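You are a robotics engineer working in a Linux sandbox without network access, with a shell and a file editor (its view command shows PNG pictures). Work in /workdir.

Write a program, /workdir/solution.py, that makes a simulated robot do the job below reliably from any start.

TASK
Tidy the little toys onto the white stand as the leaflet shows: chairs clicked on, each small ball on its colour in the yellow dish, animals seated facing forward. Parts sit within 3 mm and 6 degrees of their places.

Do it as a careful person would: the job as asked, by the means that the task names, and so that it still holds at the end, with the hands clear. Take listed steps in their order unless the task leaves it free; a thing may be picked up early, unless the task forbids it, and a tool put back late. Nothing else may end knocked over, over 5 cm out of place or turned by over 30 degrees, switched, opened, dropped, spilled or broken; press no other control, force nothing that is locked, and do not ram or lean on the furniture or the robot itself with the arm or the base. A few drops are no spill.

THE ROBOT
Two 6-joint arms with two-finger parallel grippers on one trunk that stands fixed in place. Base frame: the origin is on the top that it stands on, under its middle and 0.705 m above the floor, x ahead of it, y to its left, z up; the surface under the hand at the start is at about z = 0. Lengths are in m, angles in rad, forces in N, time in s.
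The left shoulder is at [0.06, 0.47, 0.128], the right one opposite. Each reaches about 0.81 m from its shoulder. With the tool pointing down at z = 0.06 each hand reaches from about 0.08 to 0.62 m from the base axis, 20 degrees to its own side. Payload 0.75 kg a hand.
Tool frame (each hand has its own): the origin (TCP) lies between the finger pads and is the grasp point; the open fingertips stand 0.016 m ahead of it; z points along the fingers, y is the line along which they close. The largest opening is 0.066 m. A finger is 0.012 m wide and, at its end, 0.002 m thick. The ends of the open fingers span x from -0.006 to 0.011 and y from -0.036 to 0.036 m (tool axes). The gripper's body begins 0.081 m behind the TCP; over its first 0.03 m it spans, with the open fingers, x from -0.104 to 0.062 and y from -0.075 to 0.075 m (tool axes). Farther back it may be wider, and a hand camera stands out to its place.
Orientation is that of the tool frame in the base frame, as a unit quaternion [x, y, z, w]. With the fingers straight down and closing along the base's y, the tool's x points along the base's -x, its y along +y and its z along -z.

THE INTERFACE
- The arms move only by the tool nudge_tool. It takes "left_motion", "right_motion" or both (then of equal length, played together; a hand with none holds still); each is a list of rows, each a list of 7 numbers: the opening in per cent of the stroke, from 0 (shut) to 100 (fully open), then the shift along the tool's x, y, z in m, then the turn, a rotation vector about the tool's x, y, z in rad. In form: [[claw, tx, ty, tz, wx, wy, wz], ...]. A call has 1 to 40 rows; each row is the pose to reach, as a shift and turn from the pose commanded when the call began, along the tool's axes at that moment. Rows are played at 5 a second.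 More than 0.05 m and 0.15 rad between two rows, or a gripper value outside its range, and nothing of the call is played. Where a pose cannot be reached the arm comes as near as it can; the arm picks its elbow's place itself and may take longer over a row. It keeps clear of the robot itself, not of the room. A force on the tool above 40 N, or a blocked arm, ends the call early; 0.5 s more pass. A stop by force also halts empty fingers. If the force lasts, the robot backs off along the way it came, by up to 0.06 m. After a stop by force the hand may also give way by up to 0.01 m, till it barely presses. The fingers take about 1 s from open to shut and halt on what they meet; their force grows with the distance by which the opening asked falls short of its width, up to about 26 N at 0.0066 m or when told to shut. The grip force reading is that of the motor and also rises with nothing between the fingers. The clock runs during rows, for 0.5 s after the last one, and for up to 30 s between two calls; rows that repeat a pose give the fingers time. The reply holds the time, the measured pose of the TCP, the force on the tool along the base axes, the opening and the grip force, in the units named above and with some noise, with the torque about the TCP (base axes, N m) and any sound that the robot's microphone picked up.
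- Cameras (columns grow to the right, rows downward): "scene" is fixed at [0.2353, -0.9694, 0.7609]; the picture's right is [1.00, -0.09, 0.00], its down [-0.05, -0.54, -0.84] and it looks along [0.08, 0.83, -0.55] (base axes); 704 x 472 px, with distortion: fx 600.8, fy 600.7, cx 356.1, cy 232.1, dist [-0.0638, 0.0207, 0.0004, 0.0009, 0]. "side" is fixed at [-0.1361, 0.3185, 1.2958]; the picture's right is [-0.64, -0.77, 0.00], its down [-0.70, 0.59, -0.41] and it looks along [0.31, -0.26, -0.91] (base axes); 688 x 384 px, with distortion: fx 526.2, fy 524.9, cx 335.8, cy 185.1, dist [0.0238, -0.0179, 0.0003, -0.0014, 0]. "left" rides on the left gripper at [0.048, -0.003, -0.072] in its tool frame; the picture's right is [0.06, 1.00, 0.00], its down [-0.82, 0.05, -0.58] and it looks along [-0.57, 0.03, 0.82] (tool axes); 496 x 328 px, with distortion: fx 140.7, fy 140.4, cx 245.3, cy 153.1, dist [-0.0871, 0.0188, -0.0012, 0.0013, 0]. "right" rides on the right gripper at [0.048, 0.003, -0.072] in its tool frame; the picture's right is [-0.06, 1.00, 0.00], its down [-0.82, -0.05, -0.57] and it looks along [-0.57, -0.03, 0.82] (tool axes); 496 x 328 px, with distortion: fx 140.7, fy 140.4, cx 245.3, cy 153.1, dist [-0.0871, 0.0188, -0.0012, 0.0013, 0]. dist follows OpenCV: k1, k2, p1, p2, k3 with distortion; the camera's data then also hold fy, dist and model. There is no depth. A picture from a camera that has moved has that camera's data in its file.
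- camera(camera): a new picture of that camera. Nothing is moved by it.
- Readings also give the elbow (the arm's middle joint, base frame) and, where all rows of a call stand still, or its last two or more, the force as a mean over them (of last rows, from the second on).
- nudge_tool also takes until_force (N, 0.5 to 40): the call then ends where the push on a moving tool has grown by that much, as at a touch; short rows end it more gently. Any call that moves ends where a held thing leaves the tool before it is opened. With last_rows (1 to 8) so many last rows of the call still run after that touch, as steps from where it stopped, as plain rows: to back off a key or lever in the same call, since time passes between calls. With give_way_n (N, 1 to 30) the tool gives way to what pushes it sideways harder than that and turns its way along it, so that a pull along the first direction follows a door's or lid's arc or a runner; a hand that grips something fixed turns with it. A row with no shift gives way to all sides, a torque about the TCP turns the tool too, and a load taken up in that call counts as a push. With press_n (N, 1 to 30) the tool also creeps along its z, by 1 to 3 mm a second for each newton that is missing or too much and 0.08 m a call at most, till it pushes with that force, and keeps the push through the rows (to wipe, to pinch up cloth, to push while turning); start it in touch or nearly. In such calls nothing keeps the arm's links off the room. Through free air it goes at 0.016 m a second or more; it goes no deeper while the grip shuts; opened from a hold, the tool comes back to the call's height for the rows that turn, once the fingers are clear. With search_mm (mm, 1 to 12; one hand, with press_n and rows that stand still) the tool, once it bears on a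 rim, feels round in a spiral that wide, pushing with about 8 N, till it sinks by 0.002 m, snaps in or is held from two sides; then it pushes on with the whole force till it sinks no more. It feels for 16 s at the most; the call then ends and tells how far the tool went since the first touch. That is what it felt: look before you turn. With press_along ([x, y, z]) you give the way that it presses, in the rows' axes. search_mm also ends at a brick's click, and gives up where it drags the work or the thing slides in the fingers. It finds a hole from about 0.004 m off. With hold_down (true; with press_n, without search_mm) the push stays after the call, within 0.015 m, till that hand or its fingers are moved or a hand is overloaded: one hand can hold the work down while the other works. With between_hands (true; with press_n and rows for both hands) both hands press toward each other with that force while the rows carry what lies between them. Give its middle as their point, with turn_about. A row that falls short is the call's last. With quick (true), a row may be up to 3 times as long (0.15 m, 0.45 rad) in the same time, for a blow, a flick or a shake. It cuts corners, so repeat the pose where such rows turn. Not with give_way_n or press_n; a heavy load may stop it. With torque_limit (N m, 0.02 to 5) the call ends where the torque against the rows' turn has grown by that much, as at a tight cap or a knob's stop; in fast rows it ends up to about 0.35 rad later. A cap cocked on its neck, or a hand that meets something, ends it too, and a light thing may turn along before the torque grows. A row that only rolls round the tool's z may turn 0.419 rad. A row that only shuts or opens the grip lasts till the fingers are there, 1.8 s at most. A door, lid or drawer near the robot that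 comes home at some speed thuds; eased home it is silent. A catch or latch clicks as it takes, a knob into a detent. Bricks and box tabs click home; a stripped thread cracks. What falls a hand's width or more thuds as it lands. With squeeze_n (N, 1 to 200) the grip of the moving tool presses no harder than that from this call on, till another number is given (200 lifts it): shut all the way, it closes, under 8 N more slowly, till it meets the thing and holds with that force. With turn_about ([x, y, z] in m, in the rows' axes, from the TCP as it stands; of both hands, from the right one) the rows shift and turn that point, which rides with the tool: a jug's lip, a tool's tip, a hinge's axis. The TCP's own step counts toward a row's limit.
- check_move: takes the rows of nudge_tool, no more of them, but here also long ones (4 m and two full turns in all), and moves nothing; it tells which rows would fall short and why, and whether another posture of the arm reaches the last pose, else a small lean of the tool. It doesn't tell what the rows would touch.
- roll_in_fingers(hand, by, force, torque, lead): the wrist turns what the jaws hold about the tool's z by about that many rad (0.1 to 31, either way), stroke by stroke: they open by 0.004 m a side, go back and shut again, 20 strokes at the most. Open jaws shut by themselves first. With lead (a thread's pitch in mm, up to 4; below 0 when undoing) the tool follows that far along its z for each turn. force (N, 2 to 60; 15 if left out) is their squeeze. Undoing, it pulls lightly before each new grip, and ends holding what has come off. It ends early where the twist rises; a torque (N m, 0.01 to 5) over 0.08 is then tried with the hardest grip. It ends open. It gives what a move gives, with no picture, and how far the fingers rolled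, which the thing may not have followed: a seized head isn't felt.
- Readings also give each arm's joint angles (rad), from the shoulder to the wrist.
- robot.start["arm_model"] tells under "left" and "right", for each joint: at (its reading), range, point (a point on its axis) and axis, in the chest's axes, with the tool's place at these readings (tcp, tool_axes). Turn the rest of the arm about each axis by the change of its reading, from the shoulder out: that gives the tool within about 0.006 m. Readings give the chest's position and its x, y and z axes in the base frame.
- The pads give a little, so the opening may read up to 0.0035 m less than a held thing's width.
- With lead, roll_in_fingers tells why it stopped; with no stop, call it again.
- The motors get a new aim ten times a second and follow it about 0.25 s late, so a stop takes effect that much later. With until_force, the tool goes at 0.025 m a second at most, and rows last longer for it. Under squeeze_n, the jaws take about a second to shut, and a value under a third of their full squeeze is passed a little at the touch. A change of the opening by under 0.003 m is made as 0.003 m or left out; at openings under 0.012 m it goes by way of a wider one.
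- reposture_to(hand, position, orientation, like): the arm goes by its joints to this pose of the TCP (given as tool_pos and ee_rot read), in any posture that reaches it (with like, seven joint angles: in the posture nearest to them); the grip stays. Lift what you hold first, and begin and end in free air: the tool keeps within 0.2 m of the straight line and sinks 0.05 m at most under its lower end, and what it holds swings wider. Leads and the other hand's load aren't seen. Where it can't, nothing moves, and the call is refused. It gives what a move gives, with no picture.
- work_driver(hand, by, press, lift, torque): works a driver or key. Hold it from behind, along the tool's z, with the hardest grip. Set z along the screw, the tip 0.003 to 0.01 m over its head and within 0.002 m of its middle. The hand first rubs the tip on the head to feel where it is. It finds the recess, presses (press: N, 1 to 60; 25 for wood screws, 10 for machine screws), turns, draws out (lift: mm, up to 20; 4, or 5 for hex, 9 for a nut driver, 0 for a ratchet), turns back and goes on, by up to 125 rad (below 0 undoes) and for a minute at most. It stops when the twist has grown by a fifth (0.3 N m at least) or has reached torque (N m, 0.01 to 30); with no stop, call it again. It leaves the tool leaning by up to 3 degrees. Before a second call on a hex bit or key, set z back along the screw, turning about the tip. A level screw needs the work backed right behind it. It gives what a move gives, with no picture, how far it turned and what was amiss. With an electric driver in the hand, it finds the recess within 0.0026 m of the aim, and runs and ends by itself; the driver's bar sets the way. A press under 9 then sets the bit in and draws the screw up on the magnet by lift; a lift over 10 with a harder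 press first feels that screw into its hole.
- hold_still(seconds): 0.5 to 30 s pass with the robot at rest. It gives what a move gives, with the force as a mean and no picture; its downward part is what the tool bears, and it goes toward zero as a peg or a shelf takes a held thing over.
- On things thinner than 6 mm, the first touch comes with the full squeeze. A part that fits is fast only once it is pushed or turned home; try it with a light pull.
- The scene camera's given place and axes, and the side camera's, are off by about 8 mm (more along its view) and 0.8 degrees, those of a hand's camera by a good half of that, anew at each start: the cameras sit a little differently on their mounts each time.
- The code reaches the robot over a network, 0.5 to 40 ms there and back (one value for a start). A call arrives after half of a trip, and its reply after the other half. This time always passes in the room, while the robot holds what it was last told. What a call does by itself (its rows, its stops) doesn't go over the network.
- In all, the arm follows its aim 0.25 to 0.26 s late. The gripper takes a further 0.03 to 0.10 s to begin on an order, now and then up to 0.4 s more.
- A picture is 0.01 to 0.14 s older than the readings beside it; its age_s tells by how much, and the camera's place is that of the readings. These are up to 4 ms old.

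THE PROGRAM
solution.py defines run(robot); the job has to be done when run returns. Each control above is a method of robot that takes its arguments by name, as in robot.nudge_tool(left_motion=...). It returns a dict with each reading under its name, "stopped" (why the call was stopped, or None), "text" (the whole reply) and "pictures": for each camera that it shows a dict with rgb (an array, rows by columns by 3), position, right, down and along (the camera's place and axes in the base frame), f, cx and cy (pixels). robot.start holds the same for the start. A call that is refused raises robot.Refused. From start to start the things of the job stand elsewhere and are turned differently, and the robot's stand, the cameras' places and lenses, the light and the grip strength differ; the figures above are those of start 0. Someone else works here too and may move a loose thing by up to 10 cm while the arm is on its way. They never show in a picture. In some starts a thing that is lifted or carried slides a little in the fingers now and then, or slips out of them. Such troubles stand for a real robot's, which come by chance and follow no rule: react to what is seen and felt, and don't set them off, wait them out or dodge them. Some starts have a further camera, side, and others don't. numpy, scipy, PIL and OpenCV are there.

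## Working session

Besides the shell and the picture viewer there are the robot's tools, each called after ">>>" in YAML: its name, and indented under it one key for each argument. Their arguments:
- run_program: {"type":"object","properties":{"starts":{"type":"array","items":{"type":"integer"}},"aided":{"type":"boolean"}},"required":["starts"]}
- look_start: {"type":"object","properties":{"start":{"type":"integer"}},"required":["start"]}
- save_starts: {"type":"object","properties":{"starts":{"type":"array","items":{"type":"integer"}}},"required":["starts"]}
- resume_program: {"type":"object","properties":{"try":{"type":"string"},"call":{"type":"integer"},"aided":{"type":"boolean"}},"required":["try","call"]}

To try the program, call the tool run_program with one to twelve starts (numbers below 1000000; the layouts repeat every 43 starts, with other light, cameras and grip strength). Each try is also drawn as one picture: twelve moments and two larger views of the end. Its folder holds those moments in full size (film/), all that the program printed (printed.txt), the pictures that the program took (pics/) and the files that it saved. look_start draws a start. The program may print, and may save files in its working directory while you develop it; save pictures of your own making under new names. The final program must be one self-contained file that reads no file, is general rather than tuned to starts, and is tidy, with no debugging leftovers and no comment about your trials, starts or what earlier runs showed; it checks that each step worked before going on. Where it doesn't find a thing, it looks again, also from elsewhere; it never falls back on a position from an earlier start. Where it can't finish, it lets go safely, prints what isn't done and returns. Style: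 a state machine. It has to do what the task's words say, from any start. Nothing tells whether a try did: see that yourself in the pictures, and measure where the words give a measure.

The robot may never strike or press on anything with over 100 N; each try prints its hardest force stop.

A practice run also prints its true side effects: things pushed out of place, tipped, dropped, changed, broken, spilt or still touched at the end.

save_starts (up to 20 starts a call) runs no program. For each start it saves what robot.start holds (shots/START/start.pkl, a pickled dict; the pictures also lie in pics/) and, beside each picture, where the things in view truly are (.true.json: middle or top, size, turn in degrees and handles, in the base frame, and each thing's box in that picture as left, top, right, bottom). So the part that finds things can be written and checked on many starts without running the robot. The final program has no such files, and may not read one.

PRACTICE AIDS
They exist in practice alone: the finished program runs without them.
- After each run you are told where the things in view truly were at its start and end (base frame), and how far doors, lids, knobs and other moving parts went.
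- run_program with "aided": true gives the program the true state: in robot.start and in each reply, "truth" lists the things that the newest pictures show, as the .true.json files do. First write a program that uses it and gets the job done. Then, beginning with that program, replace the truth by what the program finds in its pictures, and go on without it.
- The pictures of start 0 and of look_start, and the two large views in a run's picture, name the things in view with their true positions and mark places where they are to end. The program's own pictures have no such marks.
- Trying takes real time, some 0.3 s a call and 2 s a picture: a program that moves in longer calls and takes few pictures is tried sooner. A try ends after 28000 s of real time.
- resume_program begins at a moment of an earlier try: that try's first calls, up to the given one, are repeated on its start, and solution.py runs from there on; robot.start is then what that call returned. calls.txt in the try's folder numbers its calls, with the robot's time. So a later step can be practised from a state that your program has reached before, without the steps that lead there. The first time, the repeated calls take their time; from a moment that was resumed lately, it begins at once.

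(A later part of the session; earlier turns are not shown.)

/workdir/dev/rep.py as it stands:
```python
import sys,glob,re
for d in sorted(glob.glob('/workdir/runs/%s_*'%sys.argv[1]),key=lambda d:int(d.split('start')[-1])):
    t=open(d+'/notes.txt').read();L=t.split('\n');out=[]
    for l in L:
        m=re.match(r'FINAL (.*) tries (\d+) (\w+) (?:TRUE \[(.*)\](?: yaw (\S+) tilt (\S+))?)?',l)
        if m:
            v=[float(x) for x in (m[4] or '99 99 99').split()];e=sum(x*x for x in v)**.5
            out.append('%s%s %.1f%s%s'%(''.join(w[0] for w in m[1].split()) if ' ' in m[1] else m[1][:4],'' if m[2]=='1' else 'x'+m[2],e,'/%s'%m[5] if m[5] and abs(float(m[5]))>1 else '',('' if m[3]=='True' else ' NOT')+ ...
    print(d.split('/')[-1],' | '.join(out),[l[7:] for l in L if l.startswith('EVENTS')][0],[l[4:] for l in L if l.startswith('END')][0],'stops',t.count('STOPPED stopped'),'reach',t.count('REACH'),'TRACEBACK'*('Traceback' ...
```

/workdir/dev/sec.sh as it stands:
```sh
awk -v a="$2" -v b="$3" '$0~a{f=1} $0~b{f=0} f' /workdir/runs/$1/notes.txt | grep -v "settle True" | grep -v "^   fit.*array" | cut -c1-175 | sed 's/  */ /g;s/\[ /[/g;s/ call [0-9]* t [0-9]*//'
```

>>> run_program:
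  starts: [33,34,35,36,38,40,41,42,0,54]
  aided: true

```text
start 33: the program ran to its end; ended at 720 s after 321 calls; force stops 0; side effects: none; picture: runs/024_start33/film.png
truly, at the start (base frame, m): white toy stand middle [0.35, 0.056, 0.022], turned -3.0 degrees; little yellow dish middle [0.296, 0.372, 0.017], turned -62.0 degrees; small pink spiky ball middle [0.2, 0.047, 0.024], turned 16.0 degrees; small blue spiky ball middle [0.201, -0.031, 0.024], turned 107.0 degrees; small green spiky ball middle [0.344, -0.118, 0.029], turned -33.0 degrees; little brown bear middle [0.491, -0.035, 0.037], turned 111.0 degrees; little white rabbit middle [0.493, 0.112, 0.047], turned 9.0 degrees; little red chair middle [0.347, 0.244, 0.028], turned -75.0 degrees; little blue chair middle [0.259, 0.24, 0.028], turned -107.0 degrees; tray of little toys middle [0.316, -0.168, 0.007], turned -90.0 degrees; tray of little chairs middle [0.299, 0.322, 0.007], turned -87.0 degrees; teal fish ball middle [0.478, 0.384, 0.052], turned -90.0 degrees; green stacking ring middle [0.365, -0.315, 0.009], turned -90.0 degrees; toy corner leaflet middle [0.637, -0.018, 0.133], turned -89.0 degrees; yellow stacking ring middle [0.5, -0.325, 0.061], turned -90.0 degrees; orange stacking ring middle [0.5, -0.325, 0.043], turned -90.0 degrees
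truly, at the end (base frame, m): white toy stand middle [0.35, 0.056, 0.022], turned -3.0 degrees; little yellow dish middle [0.349, 0.018, 0.039], turned -2.0 degrees; small pink spiky ball middle [0.316, 0.001, 0.056], turned -168.0 degrees; small blue spiky ball middle [0.38, -0.002, 0.056], turned 36.0 degrees; small green spiky ball middle [0.35, 0.055, 0.056], turned 95.0 degrees; little brown bear middle [0.31, 0.12, 0.086], turned -3.0 degrees; little white rabbit middle [0.394, 0.117, 0.097], turned -3.0 degrees; little red chair middle [0.311, 0.124, 0.05], turned -3.0 degrees; little blue chair middle [0.395, 0.12, 0.05], turned -2.0 degrees; blue stacking ring middle [0.285, -0.37, 0.009], turned -90.0 degrees; red cube block middle [0.33, -0.44, 0.016], turned -90.0 degrees; blue cylinder block middle [0.308, -0.493, 0.019], turned -73.0 degrees; tray of little chairs middle [0.299, 0.322, 0.007], turned -87.0 degrees; green stacking ring middle [0.365, -0.315, 0.009], turned -90.0 degrees; yellow triangle block middle [0.335, -0.543, 0.019], turned -56.0 degrees; shape sorter lid middle [0.463, -0.515, 0.089], turned to -0.0 degrees (shut 0.0, open 115.0)
truly, parts that move: shape sorter lid turns from 0 (shut) to 115 (open) degrees: -0 at the start, -0 to -0 on the way, -0 at the end; left birch drawer slides from 0 (shut) to 304 (open) mm: 0 at the start, 0 to 0 on the way, 0 at the end; top grey drawer slides from 0 (shut) to 296 (open) mm: 0 at the start, 0 to 0 on the way, 0 at the end
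All toys are in place.

start 34: the program ran to its end; ended at 850 s after 335 calls; force stops 0; side effects: none; picture: runs/024_start34/film.png
truly, at the start (base frame, m): white toy stand middle [0.359, 0.044, 0.022], turned 86.0 degrees; little yellow dish middle [0.275, 0.368, 0.017], turned -80.0 degrees; small pink spiky ball middle [0.204, 0.018, 0.024], turned 98.0 degrees; small blue spiky ball middle [0.217, -0.21, 0.029], turned -140.0 degrees; small green spiky ball middle [0.323, -0.127, 0.029], turned -79.0 degrees; little brown bear middle [0.427, -0.216, 0.042], turned 15.0 degrees; little white rabbit middle [0.451, -0.14, 0.052], turned 84.0 degrees; little red chair middle [0.283, 0.231, 0.028], turned -93.0 degrees; little blue chair middle [0.198, 0.254, 0.028], turned -125.0 degrees; tray of little toys middle [0.35, -0.172, 0.007], turned -90.0 degrees; green stacking ring middle [0.365, -0.315, 0.009], turned -90.0 degrees; tray of little chairs middle [0.262, 0.32, 0.007], turned -105.0 degrees; yellow stacking ring middle [0.5, -0.325, 0.061], turned -90.0 degrees; orange stacking ring middle [0.5, -0.325, 0.043], turned -90.0 degrees; red stacking ring middle [0.5, -0.325, 0.025], turned -90.0 degrees; blue stacking ring middle [0.285, -0.37, 0.009], turned -90.0 degrees
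truly, at the end (base frame, m): white toy stand middle [0.359, 0.044, 0.022], turned 86.0 degrees; little yellow dish middle [0.397, 0.041, 0.039], turned 85.0 degrees; small pink spiky ball middle [0.413, 0.008, 0.056], turned 70.0 degrees; small blue spiky ball middle [0.418, 0.071, 0.056], turned 160.0 degrees; small green spiky ball middle [0.36, 0.044, 0.056], turned -36.0 degrees; little brown bear middle [0.294, 0.007, 0.086], turned 86.0 degrees; little white rabbit middle [0.301, 0.091, 0.097], turned 85.0 degrees; little red chair middle [0.29, 0.007, 0.05], turned 86.0 degrees; little blue chair middle [0.296, 0.091, 0.05], turned 85.0 degrees; blue stacking ring middle [0.285, -0.37, 0.009], turned -90.0 degrees; tray of little chairs middle [0.262, 0.32, 0.007], turned -105.0 degrees; red cube block middle [0.33, -0.44, 0.016], turned -90.0 degrees; blue cylinder block middle [0.308, -0.493, 0.019], turned -73.0 degrees; green stacking ring middle [0.365, -0.315, 0.009], turned -90.0 degrees; yellow triangle block middle [0.335, -0.543, 0.019], turned -56.0 degrees; shape sorter lid middle [0.463, -0.515, 0.089], turned to -0.0 degrees (shut 0.0, open 115.0)
truly, parts that move: shape sorter lid turns from 0 (shut) to 115 (open) degrees: -0 at the start, -0 to -0 on the way, -0 at the end; left birch drawer slides from 0 (shut) to 304 (open) mm: 0 at the start, 0 to 0 on the way, 0 at the end; top grey drawer slides from 0 (shut) to 296 (open) mm: 0 at the start, 0 to 0 on the way, 0 at the end
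All toys are in place.

start 35: the program ran to its end; ended at 1378 s after 491 calls; force stops 0; side effects: none; picture: runs/024_start35/film.png
truly, at the start (base frame, m): white toy stand middle [0.291, 0.074, 0.022], turned -82.0 degrees; little yellow dish middle [0.278, 0.371, 0.017], turned -65.0 degrees; small pink spiky ball middle [0.215, -0.192, 0.029], turned 60.0 degrees; small blue spiky ball middle [0.429, -0.168, 0.029], turned -65.0 degrees; small green spiky ball middle [0.35, -0.142, 0.03], turned -90.0 degrees; little brown bear middle [0.475, -0.003, 0.037], turned -1.0 degrees; little white rabbit middle [0.424, -0.218, 0.052], turned 66.0 degrees; little red chair middle [0.323, 0.222, 0.028], turned 140.0 degrees; little blue chair middle [0.234, 0.241, 0.028], turned -110.0 degrees; tray of little toys middle [0.35, -0.172, 0.007], turned -90.0 degrees; green stacking ring middle [0.365, -0.315, 0.009], turned -90.0 degrees; tray of little chairs middle [0.278, 0.321, 0.007], turned -90.0 degrees; blue stacking ring middle [0.285, -0.37, 0.009], turned -90.0 degrees; red stacking ring middle [0.5, -0.325, 0.025], turned -90.0 degrees; ring stacker middle [0.5, -0.325, 0.072], turned -90.0 degrees; teal fish ball middle [0.478, 0.384, 0.052], turned -90.0 degrees
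truly, at the end (base frame, m): white toy stand middle [0.291, 0.074, 0.022], turned -82.0 degrees; little yellow dish middle [0.252, 0.069, 0.039], turned -84.0 degrees; small pink spiky ball middle [0.231, 0.099, 0.056], turned -123.0 degrees; small blue spiky ball middle [0.237, 0.035, 0.056], turned -158.0 degrees; small green spiky ball middle [0.289, 0.073, 0.056], turned 172.0 degrees; little brown bear middle [0.487, 0.098, 0.02], turned -90.0 degrees; little white rabbit middle [0.358, 0.042, 0.097], turned -83.0 degrees; little red chair middle [0.35, 0.125, 0.05], turned -81.0 degrees; little blue chair middle [0.362, 0.041, 0.05], turned -81.0 degrees; blue cylinder block middle [0.308, -0.493, 0.019], turned -73.0 degrees; red cube block middle [0.33, -0.44, 0.016], turned -90.0 degrees; blue stacking ring middle [0.285, -0.37, 0.009], turned -90.0 degrees; yellow triangle block middle [0.335, -0.543, 0.019], turned -56.0 degrees; tray of little chairs middle [0.278, 0.321, 0.007], turned -90.0 degrees; green hexagon block middle [0.308, -0.599, 0.019], turned -39.0 degrees; shape sorter lid middle [0.463, -0.515, 0.089], turned to -0.0 degrees (shut 0.0, open 115.0)
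truly, parts that move: shape sorter lid turns from 0 (shut) to 115 (open) degrees: -0 at the start, -0 to -0 on the way, -0 at the end; top grey drawer slides from 0 (shut) to 296 (open) mm: 0 at the start, 0 to 0 on the way, 0 at the end
Not in place: bear

start 36: the program ran to its end; ended at 876 s after 367 calls; force stops 0; side effects: none; picture: runs/024_start36/film.png
truly, at the start (base frame, m): white toy stand middle [0.284, 0.048, 0.022], turned 162.0 degrees; little yellow dish middle [0.28, 0.375, 0.017], turned -65.0 degrees; small pink spiky ball middle [0.473, -0.217, 0.029], turned -85.0 degrees; small blue spiky ball middle [0.487, 0.039, 0.024], turned 53.0 degrees; small green spiky ball middle [0.35, -0.142, 0.03], turned -90.0 degrees; little brown bear middle [0.417, -0.125, 0.042], turned 81.0 degrees; little white rabbit middle [0.479, 0.113, 0.047], turned 7.0 degrees; little red chair middle [0.324, 0.245, 0.028], turned -78.0 degrees; little blue chair middle [0.236, 0.245, 0.028], turned -110.0 degrees; tray of little toys middle [0.35, -0.172, 0.007], turned -90.0 degrees; tray of little chairs middle [0.28, 0.325, 0.007], turned -90.0 degrees; green stacking ring middle [0.365, -0.315, 0.009], turned -90.0 degrees; yellow stacking ring middle [0.5, -0.325, 0.061], turned -90.0 degrees; orange stacking ring middle [0.5, -0.325, 0.043], turned -90.0 degrees; teal fish ball middle [0.478, 0.384, 0.052], turned -90.0 degrees; red stacking ring middle [0.5, -0.325, 0.025], turned -90.0 degrees
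truly, at the end (base frame, m): white toy stand middle [0.284, 0.047, 0.022], turned 163.0 degrees; little yellow dish middle [0.296, 0.083, 0.039], turned 162.0 degrees; small pink spiky ball middle [0.332, 0.091, 0.056], turned 6.0 degrees; small blue spiky ball middle [0.271, 0.11, 0.056], turned 57.0 degrees; small green spiky ball middle [0.285, 0.048, 0.056], turned -18.0 degrees; little brown bear middle [0.307, -0.025, 0.086], turned 163.0 degrees; little white rabbit middle [0.226, 0.001, 0.097], turned 162.0 degrees; little red chair middle [0.304, -0.028, 0.05], turned 163.0 degrees; little blue chair middle [0.224, -0.003, 0.05], turned 163.0 degrees; blue stacking ring middle [0.285, -0.37, 0.009], turned -90.0 degrees; red cube block middle [0.33, -0.44, 0.016], turned -90.0 degrees; blue cylinder block middle [0.308, -0.493, 0.019], turned -73.0 degrees; tray of little chairs middle [0.28, 0.325, 0.007], turned -90.0 degrees; yellow triangle block middle [0.335, -0.543, 0.019], turned -56.0 degrees; green stacking ring middle [0.365, -0.315, 0.009], turned -90.0 degrees; shape sorter lid middle [0.463, -0.515, 0.089], turned to -0.0 degrees (shut 0.0, open 115.0)
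truly, parts that move: shape sorter lid turns from 0 (shut) to 115 (open) degrees: -0 at the start, -0 to -0 on the way, -0 at the end; left birch drawer slides from 0 (shut) to 304 (open) mm: 0 at the start, 0 to 0 on the way, 0 at the end; top grey drawer slides from 0 (shut) to 296 (open) mm: 0 at the start, 0 to 0 on the way, 0 at the end
All toys are in place.

start 38: the program ran to its end; ended at 1156 s after 384 calls; force stops 0; side effects: none; picture: runs/024_start38/film.png
truly, at the start (base frame, m): white toy stand middle [0.286, 0.048, 0.022], turned -7.0 degrees; little yellow dish middle [0.296, 0.372, 0.017], turned -66.0 degrees; small pink spiky ball middle [0.23, -0.142, 0.03], turned -90.0 degrees; small blue spiky ball middle [0.29, -0.202, 0.03], turned -90.0 degrees; small green spiky ball middle [0.35, -0.142, 0.03], turned -90.0 degrees; little brown bear middle [0.453, 0.001, 0.037], turned 10.0 degrees; little white rabbit middle [0.487, -0.121, 0.052], turned -29.0 degrees; little red chair middle [0.338, 0.242, 0.028], turned -79.0 degrees; little blue chair middle [0.25, 0.243, 0.028], turned -111.0 degrees; tray of little toys middle [0.35, -0.172, 0.007], turned -90.0 degrees; tray of little chairs middle [0.296, 0.322, 0.007], turned -91.0 degrees; green stacking ring middle [0.365, -0.315, 0.009], turned -90.0 degrees; yellow stacking ring middle [0.5, -0.325, 0.061], turned -90.0 degrees; orange stacking ring middle [0.5, -0.325, 0.043], turned -90.0 degrees; red stacking ring middle [0.5, -0.325, 0.025], turned -90.0 degrees; blue stacking ring middle [0.285, -0.37, 0.009], turned -90.0 degrees
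truly, at the end (base frame, m): white toy stand middle [0.285, 0.048, 0.022], turned -7.0 degrees; little yellow dish middle [0.281, 0.01, 0.039], turned -6.0 degrees; small pink spiky ball middle [0.247, -0.005, 0.056], turned -88.0 degrees; small blue spiky ball middle [0.311, -0.012, 0.056], turned 57.0 degrees; small green spiky ball middle [0.285, 0.047, 0.056], turned -116.0 degrees; little brown bear middle [0.395, 0.094, 0.02], turned -9.0 degrees; little white rabbit middle [0.335, 0.104, 0.097], turned -8.0 degrees; little red chair middle [0.252, 0.119, 0.05], turned -9.0 degrees; little blue chair middle [0.335, 0.108, 0.05], turned -5.0 degrees; blue stacking ring middle [0.285, -0.37, 0.009], turned -90.0 degrees; red cube block middle [0.33, -0.44, 0.016], turned -90.0 degrees; blue cylinder block middle [0.308, -0.493, 0.019], turned -73.0 degrees; tray of little chairs middle [0.296, 0.322, 0.007], turned -91.0 degrees; green stacking ring middle [0.365, -0.315, 0.009], turned -90.0 degrees; yellow triangle block middle [0.335, -0.543, 0.019], turned -56.0 degrees; shape sorter lid middle [0.463, -0.515, 0.089], turned to -0.0 degrees (shut 0.0, open 115.0)
truly, parts that move: shape sorter lid turns from 0 (shut) to 115 (open) degrees: -0 at the start, -0 to -0 on the way, -0 at the end; left birch drawer slides from 0 (shut) to 304 (open) mm: 0 at the start, 0 to 0 on the way, 0 at the end
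Not in place: bear

start 40: the program ran to its end; ended at 1177 s after 430 calls; force stops 0; side effects: none; picture: runs/024_start40/film.png
truly, at the start (base frame, m): white toy stand middle [0.327, 0.055, 0.022], turned -83.0 degrees; little yellow dish middle [0.272, 0.372, 0.017], turned -77.0 degrees; small pink spiky ball middle [0.496, -0.036, 0.024], turned 90.0 degrees; small blue spiky ball middle [0.236, -0.21, 0.029], turned -44.0 degrees; small green spiky ball middle [0.35, -0.142, 0.03], turned -90.0 degrees; little brown bear middle [0.405, -0.203, 0.042], turned -75.0 degrees; little white rabbit middle [0.448, -0.132, 0.052], turned -5.0 degrees; little red chair middle [0.293, 0.212, 0.028], turned -61.0 degrees; little blue chair middle [0.184, 0.238, 0.028], turned -144.0 degrees; tray of little toys middle [0.35, -0.172, 0.007], turned -90.0 degrees; tray of little chairs middle [0.261, 0.323, 0.007], turned -102.0 degrees; green stacking ring middle [0.365, -0.315, 0.009], turned -90.0 degrees; yellow stacking ring middle [0.5, -0.325, 0.061], turned -90.0 degrees; teal fish ball middle [0.478, 0.384, 0.052], turned -90.0 degrees; orange stacking ring middle [0.5, -0.325, 0.043], turned -90.0 degrees; blue stacking ring middle [0.285, -0.37, 0.009], turned -90.0 degrees
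truly, at the end (base frame, m): white toy stand middle [0.326, 0.056, 0.022], turned -83.0 degrees; little yellow dish middle [0.289, 0.051, 0.039], turned -83.0 degrees; small pink spiky ball middle [0.266, 0.08, 0.056], turned -149.0 degrees; small blue spiky ball middle [0.274, 0.017, 0.056], turned -19.0 degrees; small green spiky ball middle [0.325, 0.056, 0.056], turned 8.0 degrees; little brown bear middle [0.383, 0.106, 0.086], turned -82.0 degrees; little white rabbit middle [0.394, 0.022, 0.097], turned -82.0 degrees; little red chair middle [0.387, 0.106, 0.05], turned -83.0 degrees; little blue chair middle [0.397, 0.022, 0.05], turned -83.0 degrees; blue stacking ring middle [0.285, -0.37, 0.009], turned -90.0 degrees; red cube block middle [0.33, -0.44, 0.016], turned -90.0 degrees; tray of little chairs middle [0.261, 0.323, 0.007], turned -102.0 degrees; blue cylinder block middle [0.308, -0.493, 0.019], turned -73.0 degrees; green stacking ring middle [0.365, -0.315, 0.009], turned -90.0 degrees; yellow triangle block middle [0.335, -0.543, 0.019], turned -56.0 degrees; shape sorter lid middle [0.463, -0.515, 0.089], turned to -0.0 degrees (shut 0.0, open 115.0)
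truly, parts that move: shape sorter lid turns from 0 (shut) to 115 (open) degrees: -0 at the start, -0 to -0 on the way, -0 at the end; left birch drawer slides from 0 (shut) to 304 (open) mm: 0 at the start, 0 to 0 on the way, 0 at the end
All toys are in place.

start 41: the program ran to its end; ended at 1175 s after 413 calls; force stops 0; side effects: none; picture: runs/024_start41/film.png
truly, at the start (base frame, m): white toy stand middle [0.375, 0.048, 0.022], turned 109.0 degrees; little yellow dish middle [0.28, 0.375, 0.017], turned -65.0 degrees; small pink spiky ball middle [0.245, -0.178, 0.029], turned 35.0 degrees; small blue spiky ball middle [0.29, -0.202, 0.03], turned -90.0 degrees; small green spiky ball middle [0.35, -0.142, 0.03], turned -90.0 degrees; little brown bear middle [0.357, -0.222, 0.042], turned -141.0 degrees; little white rabbit middle [0.285, -0.13, 0.052], turned 77.0 degrees; little red chair middle [0.324, 0.245, 0.028], turned -78.0 degrees; little blue chair middle [0.156, 0.203, 0.023], turned -43.0 degrees; yellow stacking ring middle [0.5, -0.325, 0.061], turned -90.0 degrees; green stacking ring middle [0.365, -0.315, 0.009], turned -90.0 degrees; orange stacking ring middle [0.5, -0.325, 0.043], turned -90.0 degrees; tray of little toys middle [0.35, -0.172, 0.007], turned -90.0 degrees; red stacking ring middle [0.5, -0.325, 0.025], turned -90.0 degrees; ring stacker middle [0.5, -0.325, 0.072], turned -90.0 degrees; blue stacking ring middle [0.285, -0.37, 0.009], turned -90.0 degrees
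truly, at the end (base frame, m): white toy stand middle [0.375, 0.048, 0.022], turned 109.0 degrees; little yellow dish middle [0.411, 0.059, 0.039], turned 109.0 degrees; small pink spiky ball middle [0.439, 0.035, 0.056], turned -67.0 degrees; small blue spiky ball middle [0.418, 0.096, 0.056], turned 26.0 degrees; small green spiky ball middle [0.376, 0.047, 0.056], turned 138.0 degrees; little brown bear middle [0.386, 0.009, 0.067], turned 160.0 degrees; little white rabbit middle [0.303, 0.068, 0.097], turned 109.0 degrees; little red chair middle [0.326, -0.013, 0.05], turned 110.0 degrees; little blue chair middle [0.299, 0.066, 0.05], turned 108.0 degrees; blue stacking ring middle [0.285, -0.37, 0.009], turned -90.0 degrees; red cube block middle [0.33, -0.44, 0.016], turned -90.0 degrees; blue cylinder block middle [0.308, -0.493, 0.019], turned -73.0 degrees; tray of little chairs middle [0.28, 0.325, 0.007], turned -90.0 degrees; green stacking ring middle [0.365, -0.315, 0.009], turned -90.0 degrees; yellow triangle block middle [0.335, -0.543, 0.019], turned -56.0 degrees; shape sorter lid middle [0.463, -0.515, 0.089], turned to -0.0 degrees (shut 0.0, open 115.0)
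truly, parts that move: shape sorter lid turns from 0 (shut) to 115 (open) degrees: -0 at the start, -0 to -0 on the way, -0 at the end; left birch drawer slides from 0 (shut) to 304 (open) mm: 0 at the start, 0 to 0 on the way, 0 at the end; top grey drawer slides from 0 (shut) to 296 (open) mm: 0 at the start, 0 to 0 on the way, 0 at the end
Not in place: bear

start 42: the program ran to its end; ended at 1622 s after 536 calls; force stops 0; side effects: none; picture: runs/024_start42/film.png
truly, at the start (base frame, m): white toy stand middle [0.374, 0.057, 0.022], turned -115.0 degrees; little yellow dish middle [0.28, 0.375, 0.017], turned -65.0 degrees; small pink spiky ball middle [0.284, -0.126, 0.029], turned -31.0 degrees; small blue spiky ball middle [0.198, 0.075, 0.024], turned 3.0 degrees; small green spiky ball middle [0.352, -0.205, 0.029], turned 132.0 degrees; little brown bear middle [0.405, -0.203, 0.042], turned -75.0 degrees; little white rabbit middle [0.245, -0.21, 0.052], turned 150.0 degrees; little red chair middle [0.324, 0.245, 0.028], turned -78.0 degrees; little blue chair middle [0.159, 0.23, 0.023], turned -47.0 degrees; tray of little toys middle [0.35, -0.172, 0.007], turned -90.0 degrees; tray of little chairs middle [0.28, 0.325, 0.007], turned -90.0 degrees; teal fish ball middle [0.478, 0.384, 0.052], turned -90.0 degrees; green stacking ring middle [0.365, -0.315, 0.009], turned -90.0 degrees; toy corner leaflet middle [0.635, -0.032, 0.133], turned -91.0 degrees; blue stacking ring middle [0.285, -0.37, 0.009], turned -90.0 degrees; yellow stacking ring middle [0.5, -0.325, 0.061], turned -90.0 degrees
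truly, at the end (base frame, m): white toy stand middle [0.374, 0.057, 0.022], turned -115.0 degrees; little yellow dish middle [0.339, 0.073, 0.039], turned -115.0 degrees; small pink spiky ball middle [0.336, 0.11, 0.056], turned -61.0 degrees; small blue spiky ball middle [0.309, 0.051, 0.056], turned 19.0 degrees; small green spiky ball middle [0.373, 0.057, 0.056], turned 135.0 degrees; little brown bear middle [0.508, -0.076, 0.02], turned -127.0 degrees; little white rabbit middle [0.413, -0.008, 0.097], turned -114.0 degrees; little red chair middle [0.451, 0.068, 0.05], turned -114.0 degrees; little blue chair middle [0.417, -0.009, 0.05], turned -115.0 degrees; blue stacking ring middle [0.285, -0.37, 0.009], turned -90.0 degrees; red cube block middle [0.33, -0.44, 0.016], turned -90.0 degrees; blue cylinder block middle [0.308, -0.493, 0.019], turned -73.0 degrees; tray of little chairs middle [0.28, 0.325, 0.007], turned -90.0 degrees; green stacking ring middle [0.365, -0.315, 0.009], turned -90.0 degrees; yellow triangle block middle [0.335, -0.543, 0.019], turned -56.0 degrees; shape sorter lid middle [0.463, -0.515, 0.089], turned to -0.0 degrees (shut 0.0, open 115.0)
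truly, parts that move: shape sorter lid turns from 0 (shut) to 115 (open) degrees: -0 at the start, -0 to -0 on the way, -0 at the end
Not in place: bear

start 0: the program ran to its end; ended at 1255 s after 446 calls; force stops 0; side effects: none; picture: runs/024_start0/film.png
truly, at the start (base frame, m): white toy stand middle [0.303, 0.039, 0.022], turned -79.0 degrees; little yellow dish middle [0.257, 0.343, 0.017], turned -68.0 degrees; small pink spiky ball middle [0.256, -0.121, 0.029], turned 145.0 degrees; small blue spiky ball middle [0.219, -0.224, 0.029], turned -90.0 degrees; small green spiky ball middle [0.35, -0.142, 0.03], turned -90.0 degrees; little brown bear middle [0.405, -0.203, 0.042], turned -75.0 degrees; little white rabbit middle [0.42, -0.131, 0.052], turned 66.0 degrees; little red chair middle [0.294, 0.211, 0.028], turned -81.0 degrees; little blue chair middle [0.206, 0.216, 0.028], turned -113.0 degrees; tray of little toys middle [0.35, -0.172, 0.007], turned -90.0 degrees; green stacking ring middle [0.365, -0.315, 0.009], turned -90.0 degrees; yellow stacking ring middle [0.5, -0.325, 0.061], turned -90.0 degrees; orange stacking ring middle [0.5, -0.325, 0.043], turned -90.0 degrees; blue stacking ring middle [0.285, -0.37, 0.009], turned -90.0 degrees; red stacking ring middle [0.5, -0.325, 0.025], turned -90.0 degrees; ring stacker middle [0.5, -0.325, 0.072], turned -90.0 degrees
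truly, at the end (base frame, m): white toy stand middle [0.303, 0.039, 0.022], turned -79.0 degrees; little yellow dish middle [0.265, 0.032, 0.039], turned -79.0 degrees; small pink spiky ball middle [0.241, 0.06, 0.056], turned -154.0 degrees; small blue spiky ball middle [0.253, -0.003, 0.056], turned -70.0 degrees; small green spiky ball middle [0.302, 0.04, 0.056], turned 93.0 degrees; little brown bear middle [0.307, 0.142, 0.027], turned 90.0 degrees; little white rabbit middle [0.371, 0.01, 0.097], turned -79.0 degrees; little red chair middle [0.36, 0.093, 0.05], turned -80.0 degrees; little blue chair middle [0.375, 0.01, 0.05], turned -79.0 degrees; blue stacking ring middle [0.285, -0.37, 0.009], turned -90.0 degrees; red cube block middle [0.33, -0.44, 0.016], turned -90.0 degrees; blue cylinder block middle [0.308, -0.493, 0.019], turned -73.0 degrees; tray of little chairs middle [0.254, 0.293, 0.007], turned -93.0 degrees; green stacking ring middle [0.365, -0.315, 0.009], turned -90.0 degrees; yellow triangle block middle [0.335, -0.543, 0.019], turned -56.0 degrees; shape sorter lid middle [0.463, -0.515, 0.089], turned to -0.0 degrees (shut 0.0, open 115.0)
truly, parts that move: shape sorter lid turns from 0 (shut) to 115 (open) degrees: -0 at the start, -0 to -0 on the way, -0 at the end; left birch drawer slides from 0 (shut) to 304 (open) mm: 0 at the start, 0 to 0 on the way, 0 at the end; top grey drawer slides from 0 (shut) to 296 (open) mm: 0 at the start, 0 to 0 on the way, 0 at the end
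Not in place: bear

start 54: the program ran to its end; ended at 798 s after 355 calls; force stops 0; side effects: none; picture: runs/024_start54/film.png
truly, at the start (base frame, m): white toy stand middle [0.375, 0.059, 0.022], turned -95.0 degrees; little yellow dish middle [0.28, 0.375, 0.017], turned -65.0 degrees; small pink spiky ball middle [0.213, -0.204, 0.029], turned 51.0 degrees; small blue spiky ball middle [0.45, -0.129, 0.029], turned -51.0 degrees; small green spiky ball middle [0.35, -0.142, 0.03], turned -90.0 degrees; little brown bear middle [0.405, -0.203, 0.042], turned -75.0 degrees; little white rabbit middle [0.212, -0.041, 0.047], turned 166.0 degrees; little red chair middle [0.209, 0.146, 0.023], turned 165.0 degrees; little blue chair middle [0.236, 0.245, 0.028], turned -110.0 degrees; tray of little toys middle [0.35, -0.172, 0.007], turned -90.0 degrees; green stacking ring middle [0.365, -0.315, 0.009], turned -90.0 degrees; yellow stacking ring middle [0.5, -0.325, 0.061], turned -90.0 degrees; orange stacking ring middle [0.5, -0.325, 0.043], turned -90.0 degrees; blue stacking ring middle [0.285, -0.37, 0.009], turned -90.0 degrees; red stacking ring middle [0.5, -0.325, 0.025], turned -90.0 degrees; ring stacker middle [0.5, -0.325, 0.072], turned -90.0 degrees
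truly, at the end (base frame, m): white toy stand middle [0.376, 0.059, 0.022], turned -95.0 degrees; little yellow dish middle [0.338, 0.062, 0.039], turned -95.0 degrees; small pink spiky ball middle [0.322, 0.096, 0.056], turned -137.0 degrees; small blue spiky ball middle [0.317, 0.032, 0.056], turned -141.0 degrees; small green spiky ball middle [0.375, 0.059, 0.056], turned -39.0 degrees; little brown bear middle [0.441, 0.097, 0.086], turned -96.0 degrees; little white rabbit middle [0.434, 0.012, 0.097], turned -95.0 degrees; little red chair middle [0.445, 0.095, 0.05], turned -95.0 degrees; little blue chair middle [0.438, 0.011, 0.05], turned -95.0 degrees; blue stacking ring middle [0.285, -0.37, 0.009], turned -90.0 degrees; tray of little chairs middle [0.28, 0.325, 0.007], turned -90.0 degrees; red cube block middle [0.33, -0.44, 0.016], turned -90.0 degrees; blue cylinder block middle [0.308, -0.493, 0.019], turned -73.0 degrees; green stacking ring middle [0.365, -0.315, 0.009], turned -90.0 degrees; yellow triangle block middle [0.335, -0.543, 0.019], turned -56.0 degrees; shape sorter lid middle [0.463, -0.515, 0.089], turned to -0.0 degrees (shut 0.0, open 115.0)
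truly, parts that move: shape sorter lid turns from 0 (shut) to 115 (open) degrees: -0 at the start, -0 to -0 on the way, -0 at the end; left birch drawer slides from 0 (shut) to 304 (open) mm: 0 at the start, 0 to 0 on the way, 0 at the end; top grey drawer slides from 0 (shut) to 296 (open) mm: 0 at the start, 0 to 0 on the way, 0 at the end
All toys are in place.
```

```bash
cd /workdir; python dev/rep.py 024 | cut -c1-420; grep -H DROPS runs/024_*/notes.txt; for s in 35 38 41 42 0; do echo == $s; awk '/PLAN bear/{f=1} /REVIEW/{f=0} f' runs/024_start$s/notes.txt | grep -vE "settle|fit .* array" | cut -c1-170 | sed 's/  */ /g;s/\[ /[/g' | grep -E "^[A-Z]|found|grip lean|gap|stopover|DROP" | awk '{printf "%s; ",$0} END{print ""}' | sed 's/ bear//g;s/ call [0-9]* t / @/g' | cut -c1-1700; done
```

```text
024_start0 bc 1.0 | rcx2 0.5 | dish 0.8 | bb 0.7 | pb 0.6 | gb 1.2 | rabb 1.2 | bearx15 93.8/169 NOT tilt111 ['recover:red chair', 'let_go:red chair', 'find:red chair', 'feel:red chair', 'recover:bear', 'let_go:bear', 'find:bear', 'find:bear', 'find:bear'] real 1605 s, cpu 311 s, clock 1255 stops 1 reach 0 
024_start33 bc 0.6 | rc 0.6 | dishx2 1.1 | bb 1.0 | pb 1.0 | gbx2 0.2 | rabb 1.7 | bear 1.4 ['feel:blue chair', 'recover:dish', 'let_go:dish', 'find:dish', 'recover:green ball', 'let_go:green ball', 'find:green ball'] real 898 s, cpu 92 s, clock 720 stops 1 reach 0 
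024_start34 bcx6 0.6 | rc 0.6 | dishx2 0.5 | bb 1.1 | pb 0.2 | gb 0.2 | rabb 1.4 | bear 0.7 ['recover:blue chair', 'let_go:blue chair', 'find:blue chair', 'find:blue chair', 'recover:dish', 'let_go:dish', 'find:dish'] real 1000 s, cpu 125 s, clock 850 stops 0 reach 0 
024_start35 bcx2 0.8 | rc 0.7 | dishx2 1.4/-2 | bbx2 2.6 | pb 1.3 | gbx2 1.3 | rabb 1.1 | bearx17 153.8/-8 NOT tilt90 ['recover:blue chair', 'let_go:blue chair', 'find:blue chair', 'find:dish', 'recover:blue ball', 'let_go:blue ball', 'find:blue ball', 'recover:bear', 'let_go:bear', 'find:bear', 'find:bear', 'find:bear', 'find:bear'] real 1697 s, cpu 343 s, clock 1378 stops 1 reach 0 
024_start36 bc 1.1 | rcx2 1.0 | dishx2 1.1 | bb 1.2 | pb 1.1 | gb 0.8 | rabb 1.4 | bearx2 1.1 ['feel:blue chair', 'recover:red chair', 'let_go:red chair', 'find:red chair', 'recover:dish', 'let_go:dish', 'find:dish', 'find:bear'] real 1077 s, cpu 124 s, clock 876 stops 1 reach 0 
024_start38 bc 0.6/2 | rc 0.8/-2 | dish 0.8 | bb 1.1 | pb 1.1 | gb 0.2 | rabb 1.1 | bearx14 156.5/-2 NOT tilt92 ['feel:blue chair', 'feel:red chair', 'recover:blue ball', 'let_go:blue ball', 'find:blue ball', 'recover:bear', 'let_go:bear', 'find:bear', 'find:bear', 'find:bear', 'find:bear'] real 1475 s, cpu 285 s, clock 1156 stops 2 reach 0 
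024_start40 bc 0.6 | rc 0.7 | dish 0.9 | bb 0.4 | pbx2 0.9 | gb 0.2 | rabbx8 1.2 | bear 0.9 ['feel:blue chair', 'recover:pink ball', 'let_go:pink ball', 'find:pink ball', 'recover:rabbit', 'let_go:rabbit', 'find:rabbit', 'find:rabbit'] real 1508 s, cpu 261 s, clock 1176 stops 1 reach 0 
024_start41 bcx2 0.4 | rc 0.5 | dish 1.4 | bb 0.8 | pb 1.1 | gb 1.4 | rabb 0.9 | bearx14 65.2/51 NOT tilt121 ['recover:blue chair', 'let_go:blue chair', 'find:blue chair', 'feel:blue chair', 'feel:red chair', 'retry:red chair', 'feel:red chair', 'find:bear', 'recover:bear', 'let_go:bear', 'find:bear', 'find:bear', 'find:bear', 'find:bear'] real 1534 s, cpu 255 s, clock 1175 stops 3 reach 0 
024_start42 bc 1.1 | rc 1.1 | dish 0.7 | bb 0.9 | pb 0.4 | gb 0.5 | rabbx8 0.8 | bearx21 168.2/-12 NOT tilt93 ['find:rabbit', 'recover:rabbit', 'let_go:rabbit', 'find:rabbit', 'find:rabbit', 'recover:bear', 'let_go:bear', 'find:bear', 'find:bear', 'find:bear', 'find:bear', 'find:bear'] real 2060 s, cpu 501 s, clock 1622 stops 0 reach 0 
024_start54 bc 0.6 | rc 0.6 | dish 0.5 | bbx2 0.2 | pb 0.5 | gb 0.2 | rabbx2 0.6 | bear 1.7 ['recover:blue ball', 'let_go:blue ball', 'find:blue ball', 'recover:rabbit', 'let_go:rabbit', 'find:rabbit'] real 958 s, cpu 96 s, clock 798 stops 0 reach 0 
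runs/024_start0/notes.txt:DROPS {'bear': [0.89], 'red chair': [0.76]}
runs/024_start33/notes.txt:DROPS {'dish': [0.24], 'green ball': [0.4]}
runs/024_start34/notes.txt:DROPS {'blue chair': [0.41], 'dish': [0.85]}
runs/024_start35/notes.txt:DROPS {'blue ball': [0.26], 'bear': [0.55]}
runs/024_start36/notes.txt:DROPS {'red chair': [0.59], 'dish': [0.27]}
runs/024_start38/notes.txt:DROPS {'blue ball': [0.84], 'bear': [0.54]}
runs/024_start40/notes.txt:DROPS {'rabbit': [0.83], 'pink ball': [0.79]}
runs/024_start41/notes.txt:DROPS {'blue chair': [0.21], 'bear': [0.87]}
runs/024_start42/notes.txt:DROPS {'rabbit': [0.89], 'bear': [0.65]}
runs/024_start54/notes.txt:DROPS {'blue ball': [0.29], 'rabbit': [0.28]}
== 35
PLAN right @758;  grip lean 24 head 110 stopover None; APPROACH left @772; GRASP left @783;  gap 34.5; CARRY left @790;  DROPPED; RECOVER left @799; CARRY left @799; LET_GO left @799; FIND left @804;  found at [453.2 103.4 19.8] tilt 89 {'centre': [0.487, 0.098, 0.02], 'yaw': -90.0, 'tilt': 90}; PLAN left @951;  grip lean 24 head 110 stopover None; FIND left @951;  found at [452.8 103.2 18.2] tilt 87 {'centre': [0.487, 0.098, 0.02], 'yaw': -90.0, 'tilt': 90}; PLAN left @992;  grip lean 24 head 110 stopover None; FIND left @992;  found at [453.4 103.9 19.7] tilt 89 {'centre': [0.487, 0.098, 0.02], 'yaw': -90.0, 'tilt': 90}; PLAN left @1142;  grip lean 24 head 110 stopover None; FIND left @1142; 
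== 38
PLAN right @551;  grip lean 18 head 100 stopover None; APPROACH left @558; GRASP left @573;  gap 35.0; CARRY left @579;  DROPPED; RECOVER left @587; CARRY left @587; LET_GO left @587; FIND left @591;  found at [387.6 54.7 20.7] tilt 91 {'centre': [0.395, 0.094, 0.02], 'yaw': -9.0, 'tilt': 92}; PLAN left @726;  grip lean 18 head 100 stopover None; FIND left @726; FIND right @940;  found at [387.8 54.9 20.3] tilt 91 {'centre': [0.395, 0.094, 0.02], 'yaw': -9.0, 'tilt': 92}; PLAN left @1067;  grip lean 18 head 100 stopover None; FIND left @1067;  found at [386.7 54.8 21.8] tilt 91 {'centre': [0.395, 0.094, 0.02], 'yaw': -9.0, 'tilt': 92}; 
== 41
PLAN right @672;  grip lean 0 head 100 stopover None; APPROACH right @672; FIND right @690;  found at [319.2 -188.7 6.4] tilt 1 {'centre': [0.317, -0.182, 0.042], 'yaw': -151.0, 'tilt': 0}; PLAN right @724;  grip lean 0 head 80 stopover None; APPROACH right @724; GRASP right @746;  gap 35.0; CARRY right @753;  DROPPED; RECOVER right @769; CARRY right @769; LET_GO right @769; FIND right @774;  found at [362.4 -4.5 86.5] tilt 122 {'centre': [0.386, 0.009, 0.067], 'yaw': 160.0, 'tilt': 121}; PLAN right @798;  grip lean 0 head 80 stopover None; FIND right @798;  found at [361.6 -4.2 86.2] tilt 120 {'centre': [0.386, 0.009, 0.067], 'yaw': 160.0, 'tilt': 121}; PLAN left @853;  grip lean 0 head 80 stopover None; FIND left @853;  found at [343.4 -37.1 66. ] tilt 127 {'centre': [0.386, 0.009, 0.067], 'yaw': 160.0, 'tilt': 121}; PLAN left @1064;  grip lean 0 head 80 stopover None; FIND left @1064;  found at [362.5 -4.4 85.9] tilt 121 {'centre': [0.386, 0.009, 0.067], 'yaw': 160.0, 'tilt': 121}; 
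== 42
PLAN left @765;  grip lean 36 head 160 stopover None; APPROACH right @778; GRASP right @790;  gap 34.2; CARRY right @797;  DROPPED; RECOVER right @807; CARRY right @807; LET_GO right @807; FIND right @811;  found at [471.3 -56.3 21.6] tilt 93 {'centre': [0.508, -0.076, 0.02], 'yaw': -127.0, 'tilt': 93}; PLAN right @946;  grip lean 36 head 160 stopover None; FIND right @946;  found at [471.1 -56.2 22.7] tilt 94 {'centre': [0.508, -0.076, 0.02], 'yaw': -127.0, 'tilt': 93}; PLAN right @1094;  grip lean 36 head 160 stopover None; FIND right @1094;  found at [471.2 -56.2 22. ] tilt 93 {'centre': [0.508, -0.076, 0.02], 'yaw': -127.0, 'tilt': 93}; PLAN right @1236;  grip lean 36 head 160 stopover None; FIND right @1236;  found at [471.7 -55.8 21.7] tilt 93 {'centre': [0.508, -0.076, 0.02], 'yaw': -127.0, 'tilt': 93}; PLAN right @1380;  grip lean 36 head 160 stopover None; FIND right @1380; 
== 0
PLAN right @617;  grip lean 24 head -50 stopover None; APPROACH right @617; GRASP right @640;  gap 31.8; CARRY right @647;  DROPPED; RECOVER right @668; CARRY right @668; LET_GO right @668; FIND right @672; FIND right @875; FIND left @1044; 
```

```bash
cd /workdir && bash dev/sec.sh 024_start35 "PLAN blue chair" "PLAN red chair" | head -24; for s in 35 38 0; do echo == $s; awk '/LET_GO bear/{f=1} /REVIEW/{f=0} f' runs/024_start$s/notes.txt | grep -E "FIND|fit bear|found" | cut -c1-110 | sed 's/  */ /g;s/\[ /[/g;s/fit bear//;s/array//' | uniq | head -24; done; cat dev/replay.py dev/e9.py
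```

```text
PLAN blue chair right
 grip lean 0 head 100 stopover None
APPROACH blue chair left
 fit blue chair sc 0.78 sup 0.84 n 114 [0.3 0.1 -0.2 -0. -0.1 -0.2] 
 fit blue chair sc 0.74 sup 0.80 n 120 [0.2 0. -0.1 -0.1 -0.2 0.3] 
 fit blue chair sc 0.80 sup 0.87 n 160 [0.2 0.1 -0. -0. 0.1 -0.4] 
GRASP blue chair left
 call 54 HEARD None STOPPED stopped in row 10 (left hand): the held thing left the tool; the commanded pose is now the measured one
RECOVER blue chair left
CARRY blue chair left
LET_GO blue chair left
FIND blue chair left
 found at [232.9 249.3 4.9] tilt 1 {'centre': [0.232, 0.245, 0.028], 'yaw': -108.0, 'tilt': 0}
PLAN blue chair left
 grip lean 0 head 120 stopover None
APPROACH blue chair left
 fit blue chair sc 0.87 sup 0.92 n 123 [0.9 0.9 1.2 0.7 -1.2 0.4] 
 fit blue chair sc 0.81 sup 0.87 n 135 [-0.1 -0.3 0.1 -0.4 -0. 0.4] 
 fit blue chair sc 0.84 sup 0.90 n 162 [0.1 0.1 0.1 0. 0.2 -0.9] 
 settle False 3 [1.4 -1.2 3. -0.5 -0.8 -0.1]
GRASP blue chair left
 gap 54.2
CARRY blue chair left
 fit blue chair sc 0.83 sup 0.89 n 166 [0.2 -0. -0.5 0.3 -0.1 0.8] 
== 35
FIND bear left call 350 t 804
  sc 0.38 sup 0.55 n 55 (([475. , 98.8, -1.8]), 14) 
  sc 0.37 sup 0.54 n 57 (([474.6, 99.1, -1.5]), 14) 
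  sc 0.39 sup 0.56 n 56 (([474.8, 97.1, -4.6]), 17) 
  sc 0.37 sup 0.53 n 51 (([479.9, 98.2, -2.9]), 20) 
  sc 0.36 sup 0.51 n 66 (([464.3, 101.8, 3.6]), 32) 
  sc 0.43 sup 0.62 n 22 (([533.6, 330.2, 29.2]), 98) 
  sc 0.40 sup 0.59 n 17 (([537.7, 344.1, 15.6]), 104) 
  sc 0.41 sup 0.62 n 20 (([539. , 331. , 29.7]), 102) 
  sc 0.38 sup 0.55 n 18 (([584.8, 359.7, -11.6]), 45) 
  sc 0.40 sup 0.59 n 18 (([535.4, 346.4, 13.1]), 101) 
  sc 0.47 sup 0.71 n 27 (([320. , -595.8, 81.4]), 25) 
  sc 0.43 sup 0.74 n 29 (([320.9, -587.8, 85.7]), 27) 
  sc 0.53 sup 0.65 n 210 (([453.2, 103.4, 19.9]), 89) 
  sc 0.53 sup 0.65 n 214 (([453.2, 103.6, 20.5]), 89) 
  sc 0.53 sup 0.65 n 210 (([453.2, 103.5, 20.1]), 89) 
  sc 0.53 sup 0.65 n 213 (([453.2, 103.5, 20.4]), 89) 
  sc 0.53 sup 0.66 n 214 (([453.1, 103.5, 20.4]), 89) 
  sc 0.52 sup 0.64 n 212 (([453.2, 103.5, 20.3]), 89) 
  sc 0.53 sup 0.65 n 212 (([453.2, 103.4, 19.8]), 89) 
 found at [453.2 103.4 19.8] tilt 89 {'centre': [0.487, 0.098, 0.02], 'yaw': -90.0, 'tilt': 90}
FIND bear left call 389 t 951
  sc 0.53 sup 0.65 n 172 (([452.9, 103. , 18.6]), 87) 
  sc 0.52 sup 0.64 n 176 (([452.9, 102.7, 18.7]), 88) 
== 38
FIND bear left call 251 t 591
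  sc 0.38 sup 0.64 n 41 (([409.8, 101.2, -58.9]), 2) 
  sc 0.38 sup 0.65 n 39 (([410. , 101.9, -53.5]), 3) 
  sc 0.48 sup 0.68 n 292 (([387.2, 54.7, 20.6]), 91) 
  sc 0.48 sup 0.68 n 291 (([387.2, 54.7, 20.6]), 91) 
  sc 0.48 sup 0.68 n 293 (([387.2, 54.7, 20.6]), 91) 
  sc 0.48 sup 0.68 n 291 (([387.2, 54.8, 20.6]), 91) 
  sc 0.54 sup 0.73 n 232 (([387.6, 54.7, 20.7]), 91) 
 found at [387.6 54.7 20.7] tilt 91 {'centre': [0.395, 0.094, 0.02], 'yaw': -9.0, 'tilt': 92}
FIND bear left call 285 t 726
  sc 0.44 sup 0.63 n 255 (([388. , 53.9, 21.1]), 91) 
  sc 0.44 sup 0.63 n 257 (([388.1, 54. , 20.2]), 90) 
  sc 0.44 sup 0.63 n 253 (([388. , 54. , 20.5]), 91) 
  sc 0.38 sup 0.59 n 12 (([521.1, 370.8, 27.7]), 79) 
  sc 0.36 sup 0.59 n 11 (([506.6, 376. , 18.5]), 79) 
  sc 0.38 sup 0.56 n 45 (([383.2, 64.6, 25.6]), 64) 
  sc 0.37 sup 0.54 n 45 (([388.2, 60.4, 28.3]), 64) 
  sc 0.39 sup 0.56 n 54 (([371.7, 88.2, 6.8]), 53) 
  sc 0.38 sup 0.55 n 37 (([394.2, 77.4, 18.9]), 69) 
  sc 0.38 sup 0.55 n 39 (([364. , 101.2, 2.3]), 59) 
  sc 0.37 sup 0.60 n 41 (([368.8, 75.6, 19.1]), 71) 
FIND bear right call 337 t 940
  sc 0.52 sup 0.72 n 309 (([387.7, 54.3, 20.3]), 91) 
  sc 0.51 sup 0.72 n 314 (([387.7, 54.3, 20.3]), 91) 
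== 0
FIND bear right call 299 t 672
  sc 0.49 sup 0.68 n 230 (([343.7, 145. , 41.1]), 111) 
  sc 0.50 sup 0.68 n 228 (([343.7, 145. , 41.2]), 111) 
  sc 0.38 sup 0.59 n 30 (([536.3, 294.3, 60.3]), 123) 
  sc 0.37 sup 0.59 n 32 (([522.6, 287.8, 65.6]), 126) 
  sc 0.38 sup 0.63 n 28 (([548.3, 313.2, 37.4]), 88) 
  sc 0.36 sup 0.57 n 34 (([527.2, 289.9, 63.2]), 125) 
  sc 0.38 sup 0.58 n 34 (([515.1, 285.3, 68.8]), 129) 
  sc 0.37 sup 0.60 n 26 (([466.9, 301.7, 60.4]), 100) 
FIND bear right call 351 t 875
  sc 0.49 sup 0.67 n 217 (([343.9, 144.9, 40.4]), 111) 
  sc 0.37 sup 0.58 n 55 (([298.2, 129.2, -0.4]), 45) 
  sc 0.37 sup 0.55 n 38 (([324. , 108.2, -9.4]), 43) 
  sc 0.38 sup 0.58 n 54 (([297.5, 130.3, 0.1]), 46) 
FIND bear left call 394 t 1044
  sc 0.49 sup 0.67 n 226 (([343.8, 144.8, 40.3]), 110) 
  sc 0.38 sup 0.60 n 25 (([528.8, 339.5, 21.5]), 57) 
"""Replays a try's log through its own program; saves the cases of all fits, and the settle traces."""
import sys,os,pickle,tempfile,numpy as np
run=sys.argv[1];d='/workdir/runs/'+run;D=pickle.load(open(d+'/log.pkl','rb'))
src=open(d+'/solution.py').read().replace("pickle.dump(dict(log=robot.log,start=robot.start),open('log.pkl','wb'))","pass").replace("x['yaw'],x['tilt'])","x.get('yaw'))")
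os.chdir(tempfile.mkdtemp());G={'__name__':'x'};exec(compile(src,'s','exec'),G)
class End(BaseException):pass
class Mock:
    class Refused(Exception):pass
    start=D['start'];i=0
    def __getattr__(s,n):
        def f(**k):
            if s.i>=len(D['log']):raise End
            if D['log'][s.i][0]!=n:
                if n=='reposture_to':raise s.Refused('x')
                print('diverged at',s.i);raise End
            s.i+=1;return D['log'][s.i-1][2]
        return f
M=Mock();C=[];S=[];J=G['_J']
vo=G['Hand'].view_of
def view_of(s,r):
    v=vo(s,r);v.call=M.i;v.gap=s.gap;v.truth=dict(J['job'].robot.truth);return v
G['Hand'].view_of=view_of
def names(j,others):return [([t.name for t in(j.stand,*j.parts) if t.shape is sh][0],fr) for sh,fr in others]
def vs(views):return [dict(call=v.call,side=v.hand.side,frame=v.frame,gap=v.gap,mount=v.hand.mount,tool=v.tool) for v in views]
bf=G['best_fit']
def best_fit(thing,views,others,start,prior,*a,**k):
    f=bf(thing,views,others,start,prior,*a,**k);j=J['job']
    if J['state'] not in('survey','find','find_stand') and thing.name!='stand':
        C.append(dict(run=run,state=J['state'],name=thing.name,views=vs(views),others=names(j,others),start=start,prior=[n for n in('RESTING','IN_HAND','SEATED') if G[n] is prior][0],frame=f.frame,score=f.score,support=f.support,stand=j.stand.frame,truth=views[-1].truth))
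    return f
G['best_fit']=best_fit
ss=G['Job'].sees_stand
def sees(j,views):
    o=j.stand.frame;oth=names(j,j.things(j.stand));r=ss(j,views)
    C.append(dict(run=run,state=J['state'],name='stand',views=vs(views),others=oth,start=o,frame=j.stand.frame,ok=r,truth=views[-1].truth));return r
G['Job'].sees_stand=sees
se=G['Arm'].settle;fo=G['Arm'].follow;cur=[]
def settle(s,t,*a):
    cur.append(dict(run=run,state=J['state'],name=J['job'].part.name,side=s.side,target=t,steps=[],call=M.i));r=se(s,t,*a);c=cur.pop();c['ok']=r;c['end']=G['offset'](t,s.tool);S.append(c);return r
def follow(s,path,*a):
    e=dict(joints=s.joints,goal=path[-1],bias=s.bias,n=len(path),miss=G['offset'](cur[-1]['target'],s.tool)) if cur else None
    r=fo(s,path,*a)
    if cur:cur[-1]['steps'].append(dict(e,got=s.joints,force=s.force))
    return r
G['Arm'].settle=settle;G['Arm'].follow=follow
try:G['run'](M)
except End:pass
pickle.dump(dict(cases=C,settles=S),open(d+'/cases.pkl','wb'));print(run,len(C),len(S),M.i,len(D['log']))
import sys;sys.path.insert(0,'/workdir/dev')
from cases import *
from multiprocessing import Pool
RESTING,IN_HAND,SEATED=spread(10,3,.5,15),spread(4,4,5,8),spread(5,.4,.5,10)
FAITH={'RESTING':.15,'IN_HAND':.4,'SEATED':.3}
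def one(c):
    f=best_fit(TH[c['name']],views(c),others(c),c['start'],globals()[c['prior']],(10,6,4,2.5,2) if c['prior']=='IN_HAND' else (6,4,2.5,2),FAITH[c['prior']])
    return f.frame,f.score,f.support
if __name__=='__main__':
    names=sys.argv[2].split(',')
    C=[c for c in cases(sys.argv[1]) if c['name'] in names];C=[c for c in C if (abs(err(c,c['start']))<[8,8,15,7,4]).all()]
    R=Pool(2).map(one,C,8);bad=[]
    for n in names:
        for st in('RESTING','IN_HAND','SEATED'):
            K=[(c,r) for c,r in zip(C,R) if c['name']==n and c['prior']==st]
            E=np.array([err(c,r[0]) for c,r in K]);E0=np.array([err(c,c['frame']) for c,r in K]);sc=np.array([r[1] for c,r in K])
            print('%-10s %-8s n %3d score min %.2f p10 %.2f med %.2f'%(n,st,len(K),sc.min(),np.percentile(sc,10),np.median(sc)),'rms',np.sqrt(np.nanmean(E**2,0)),'was',np.sqrt(np.nanmean(E0**2,0)))
    for c,r in zip(C,R):
        e=err(c,r[0])
        if abs(e[3])>3 or abs(e[4])>2.5 or r[1]<.42:print(tag(c),'%.2f %.2f'%r[1:],e);bad.append((c,r))
    if bad:sheet([i for c,r in bad[:16] for i in picture(c,r[0],200)],'/workdir/v/p.png',8)
```

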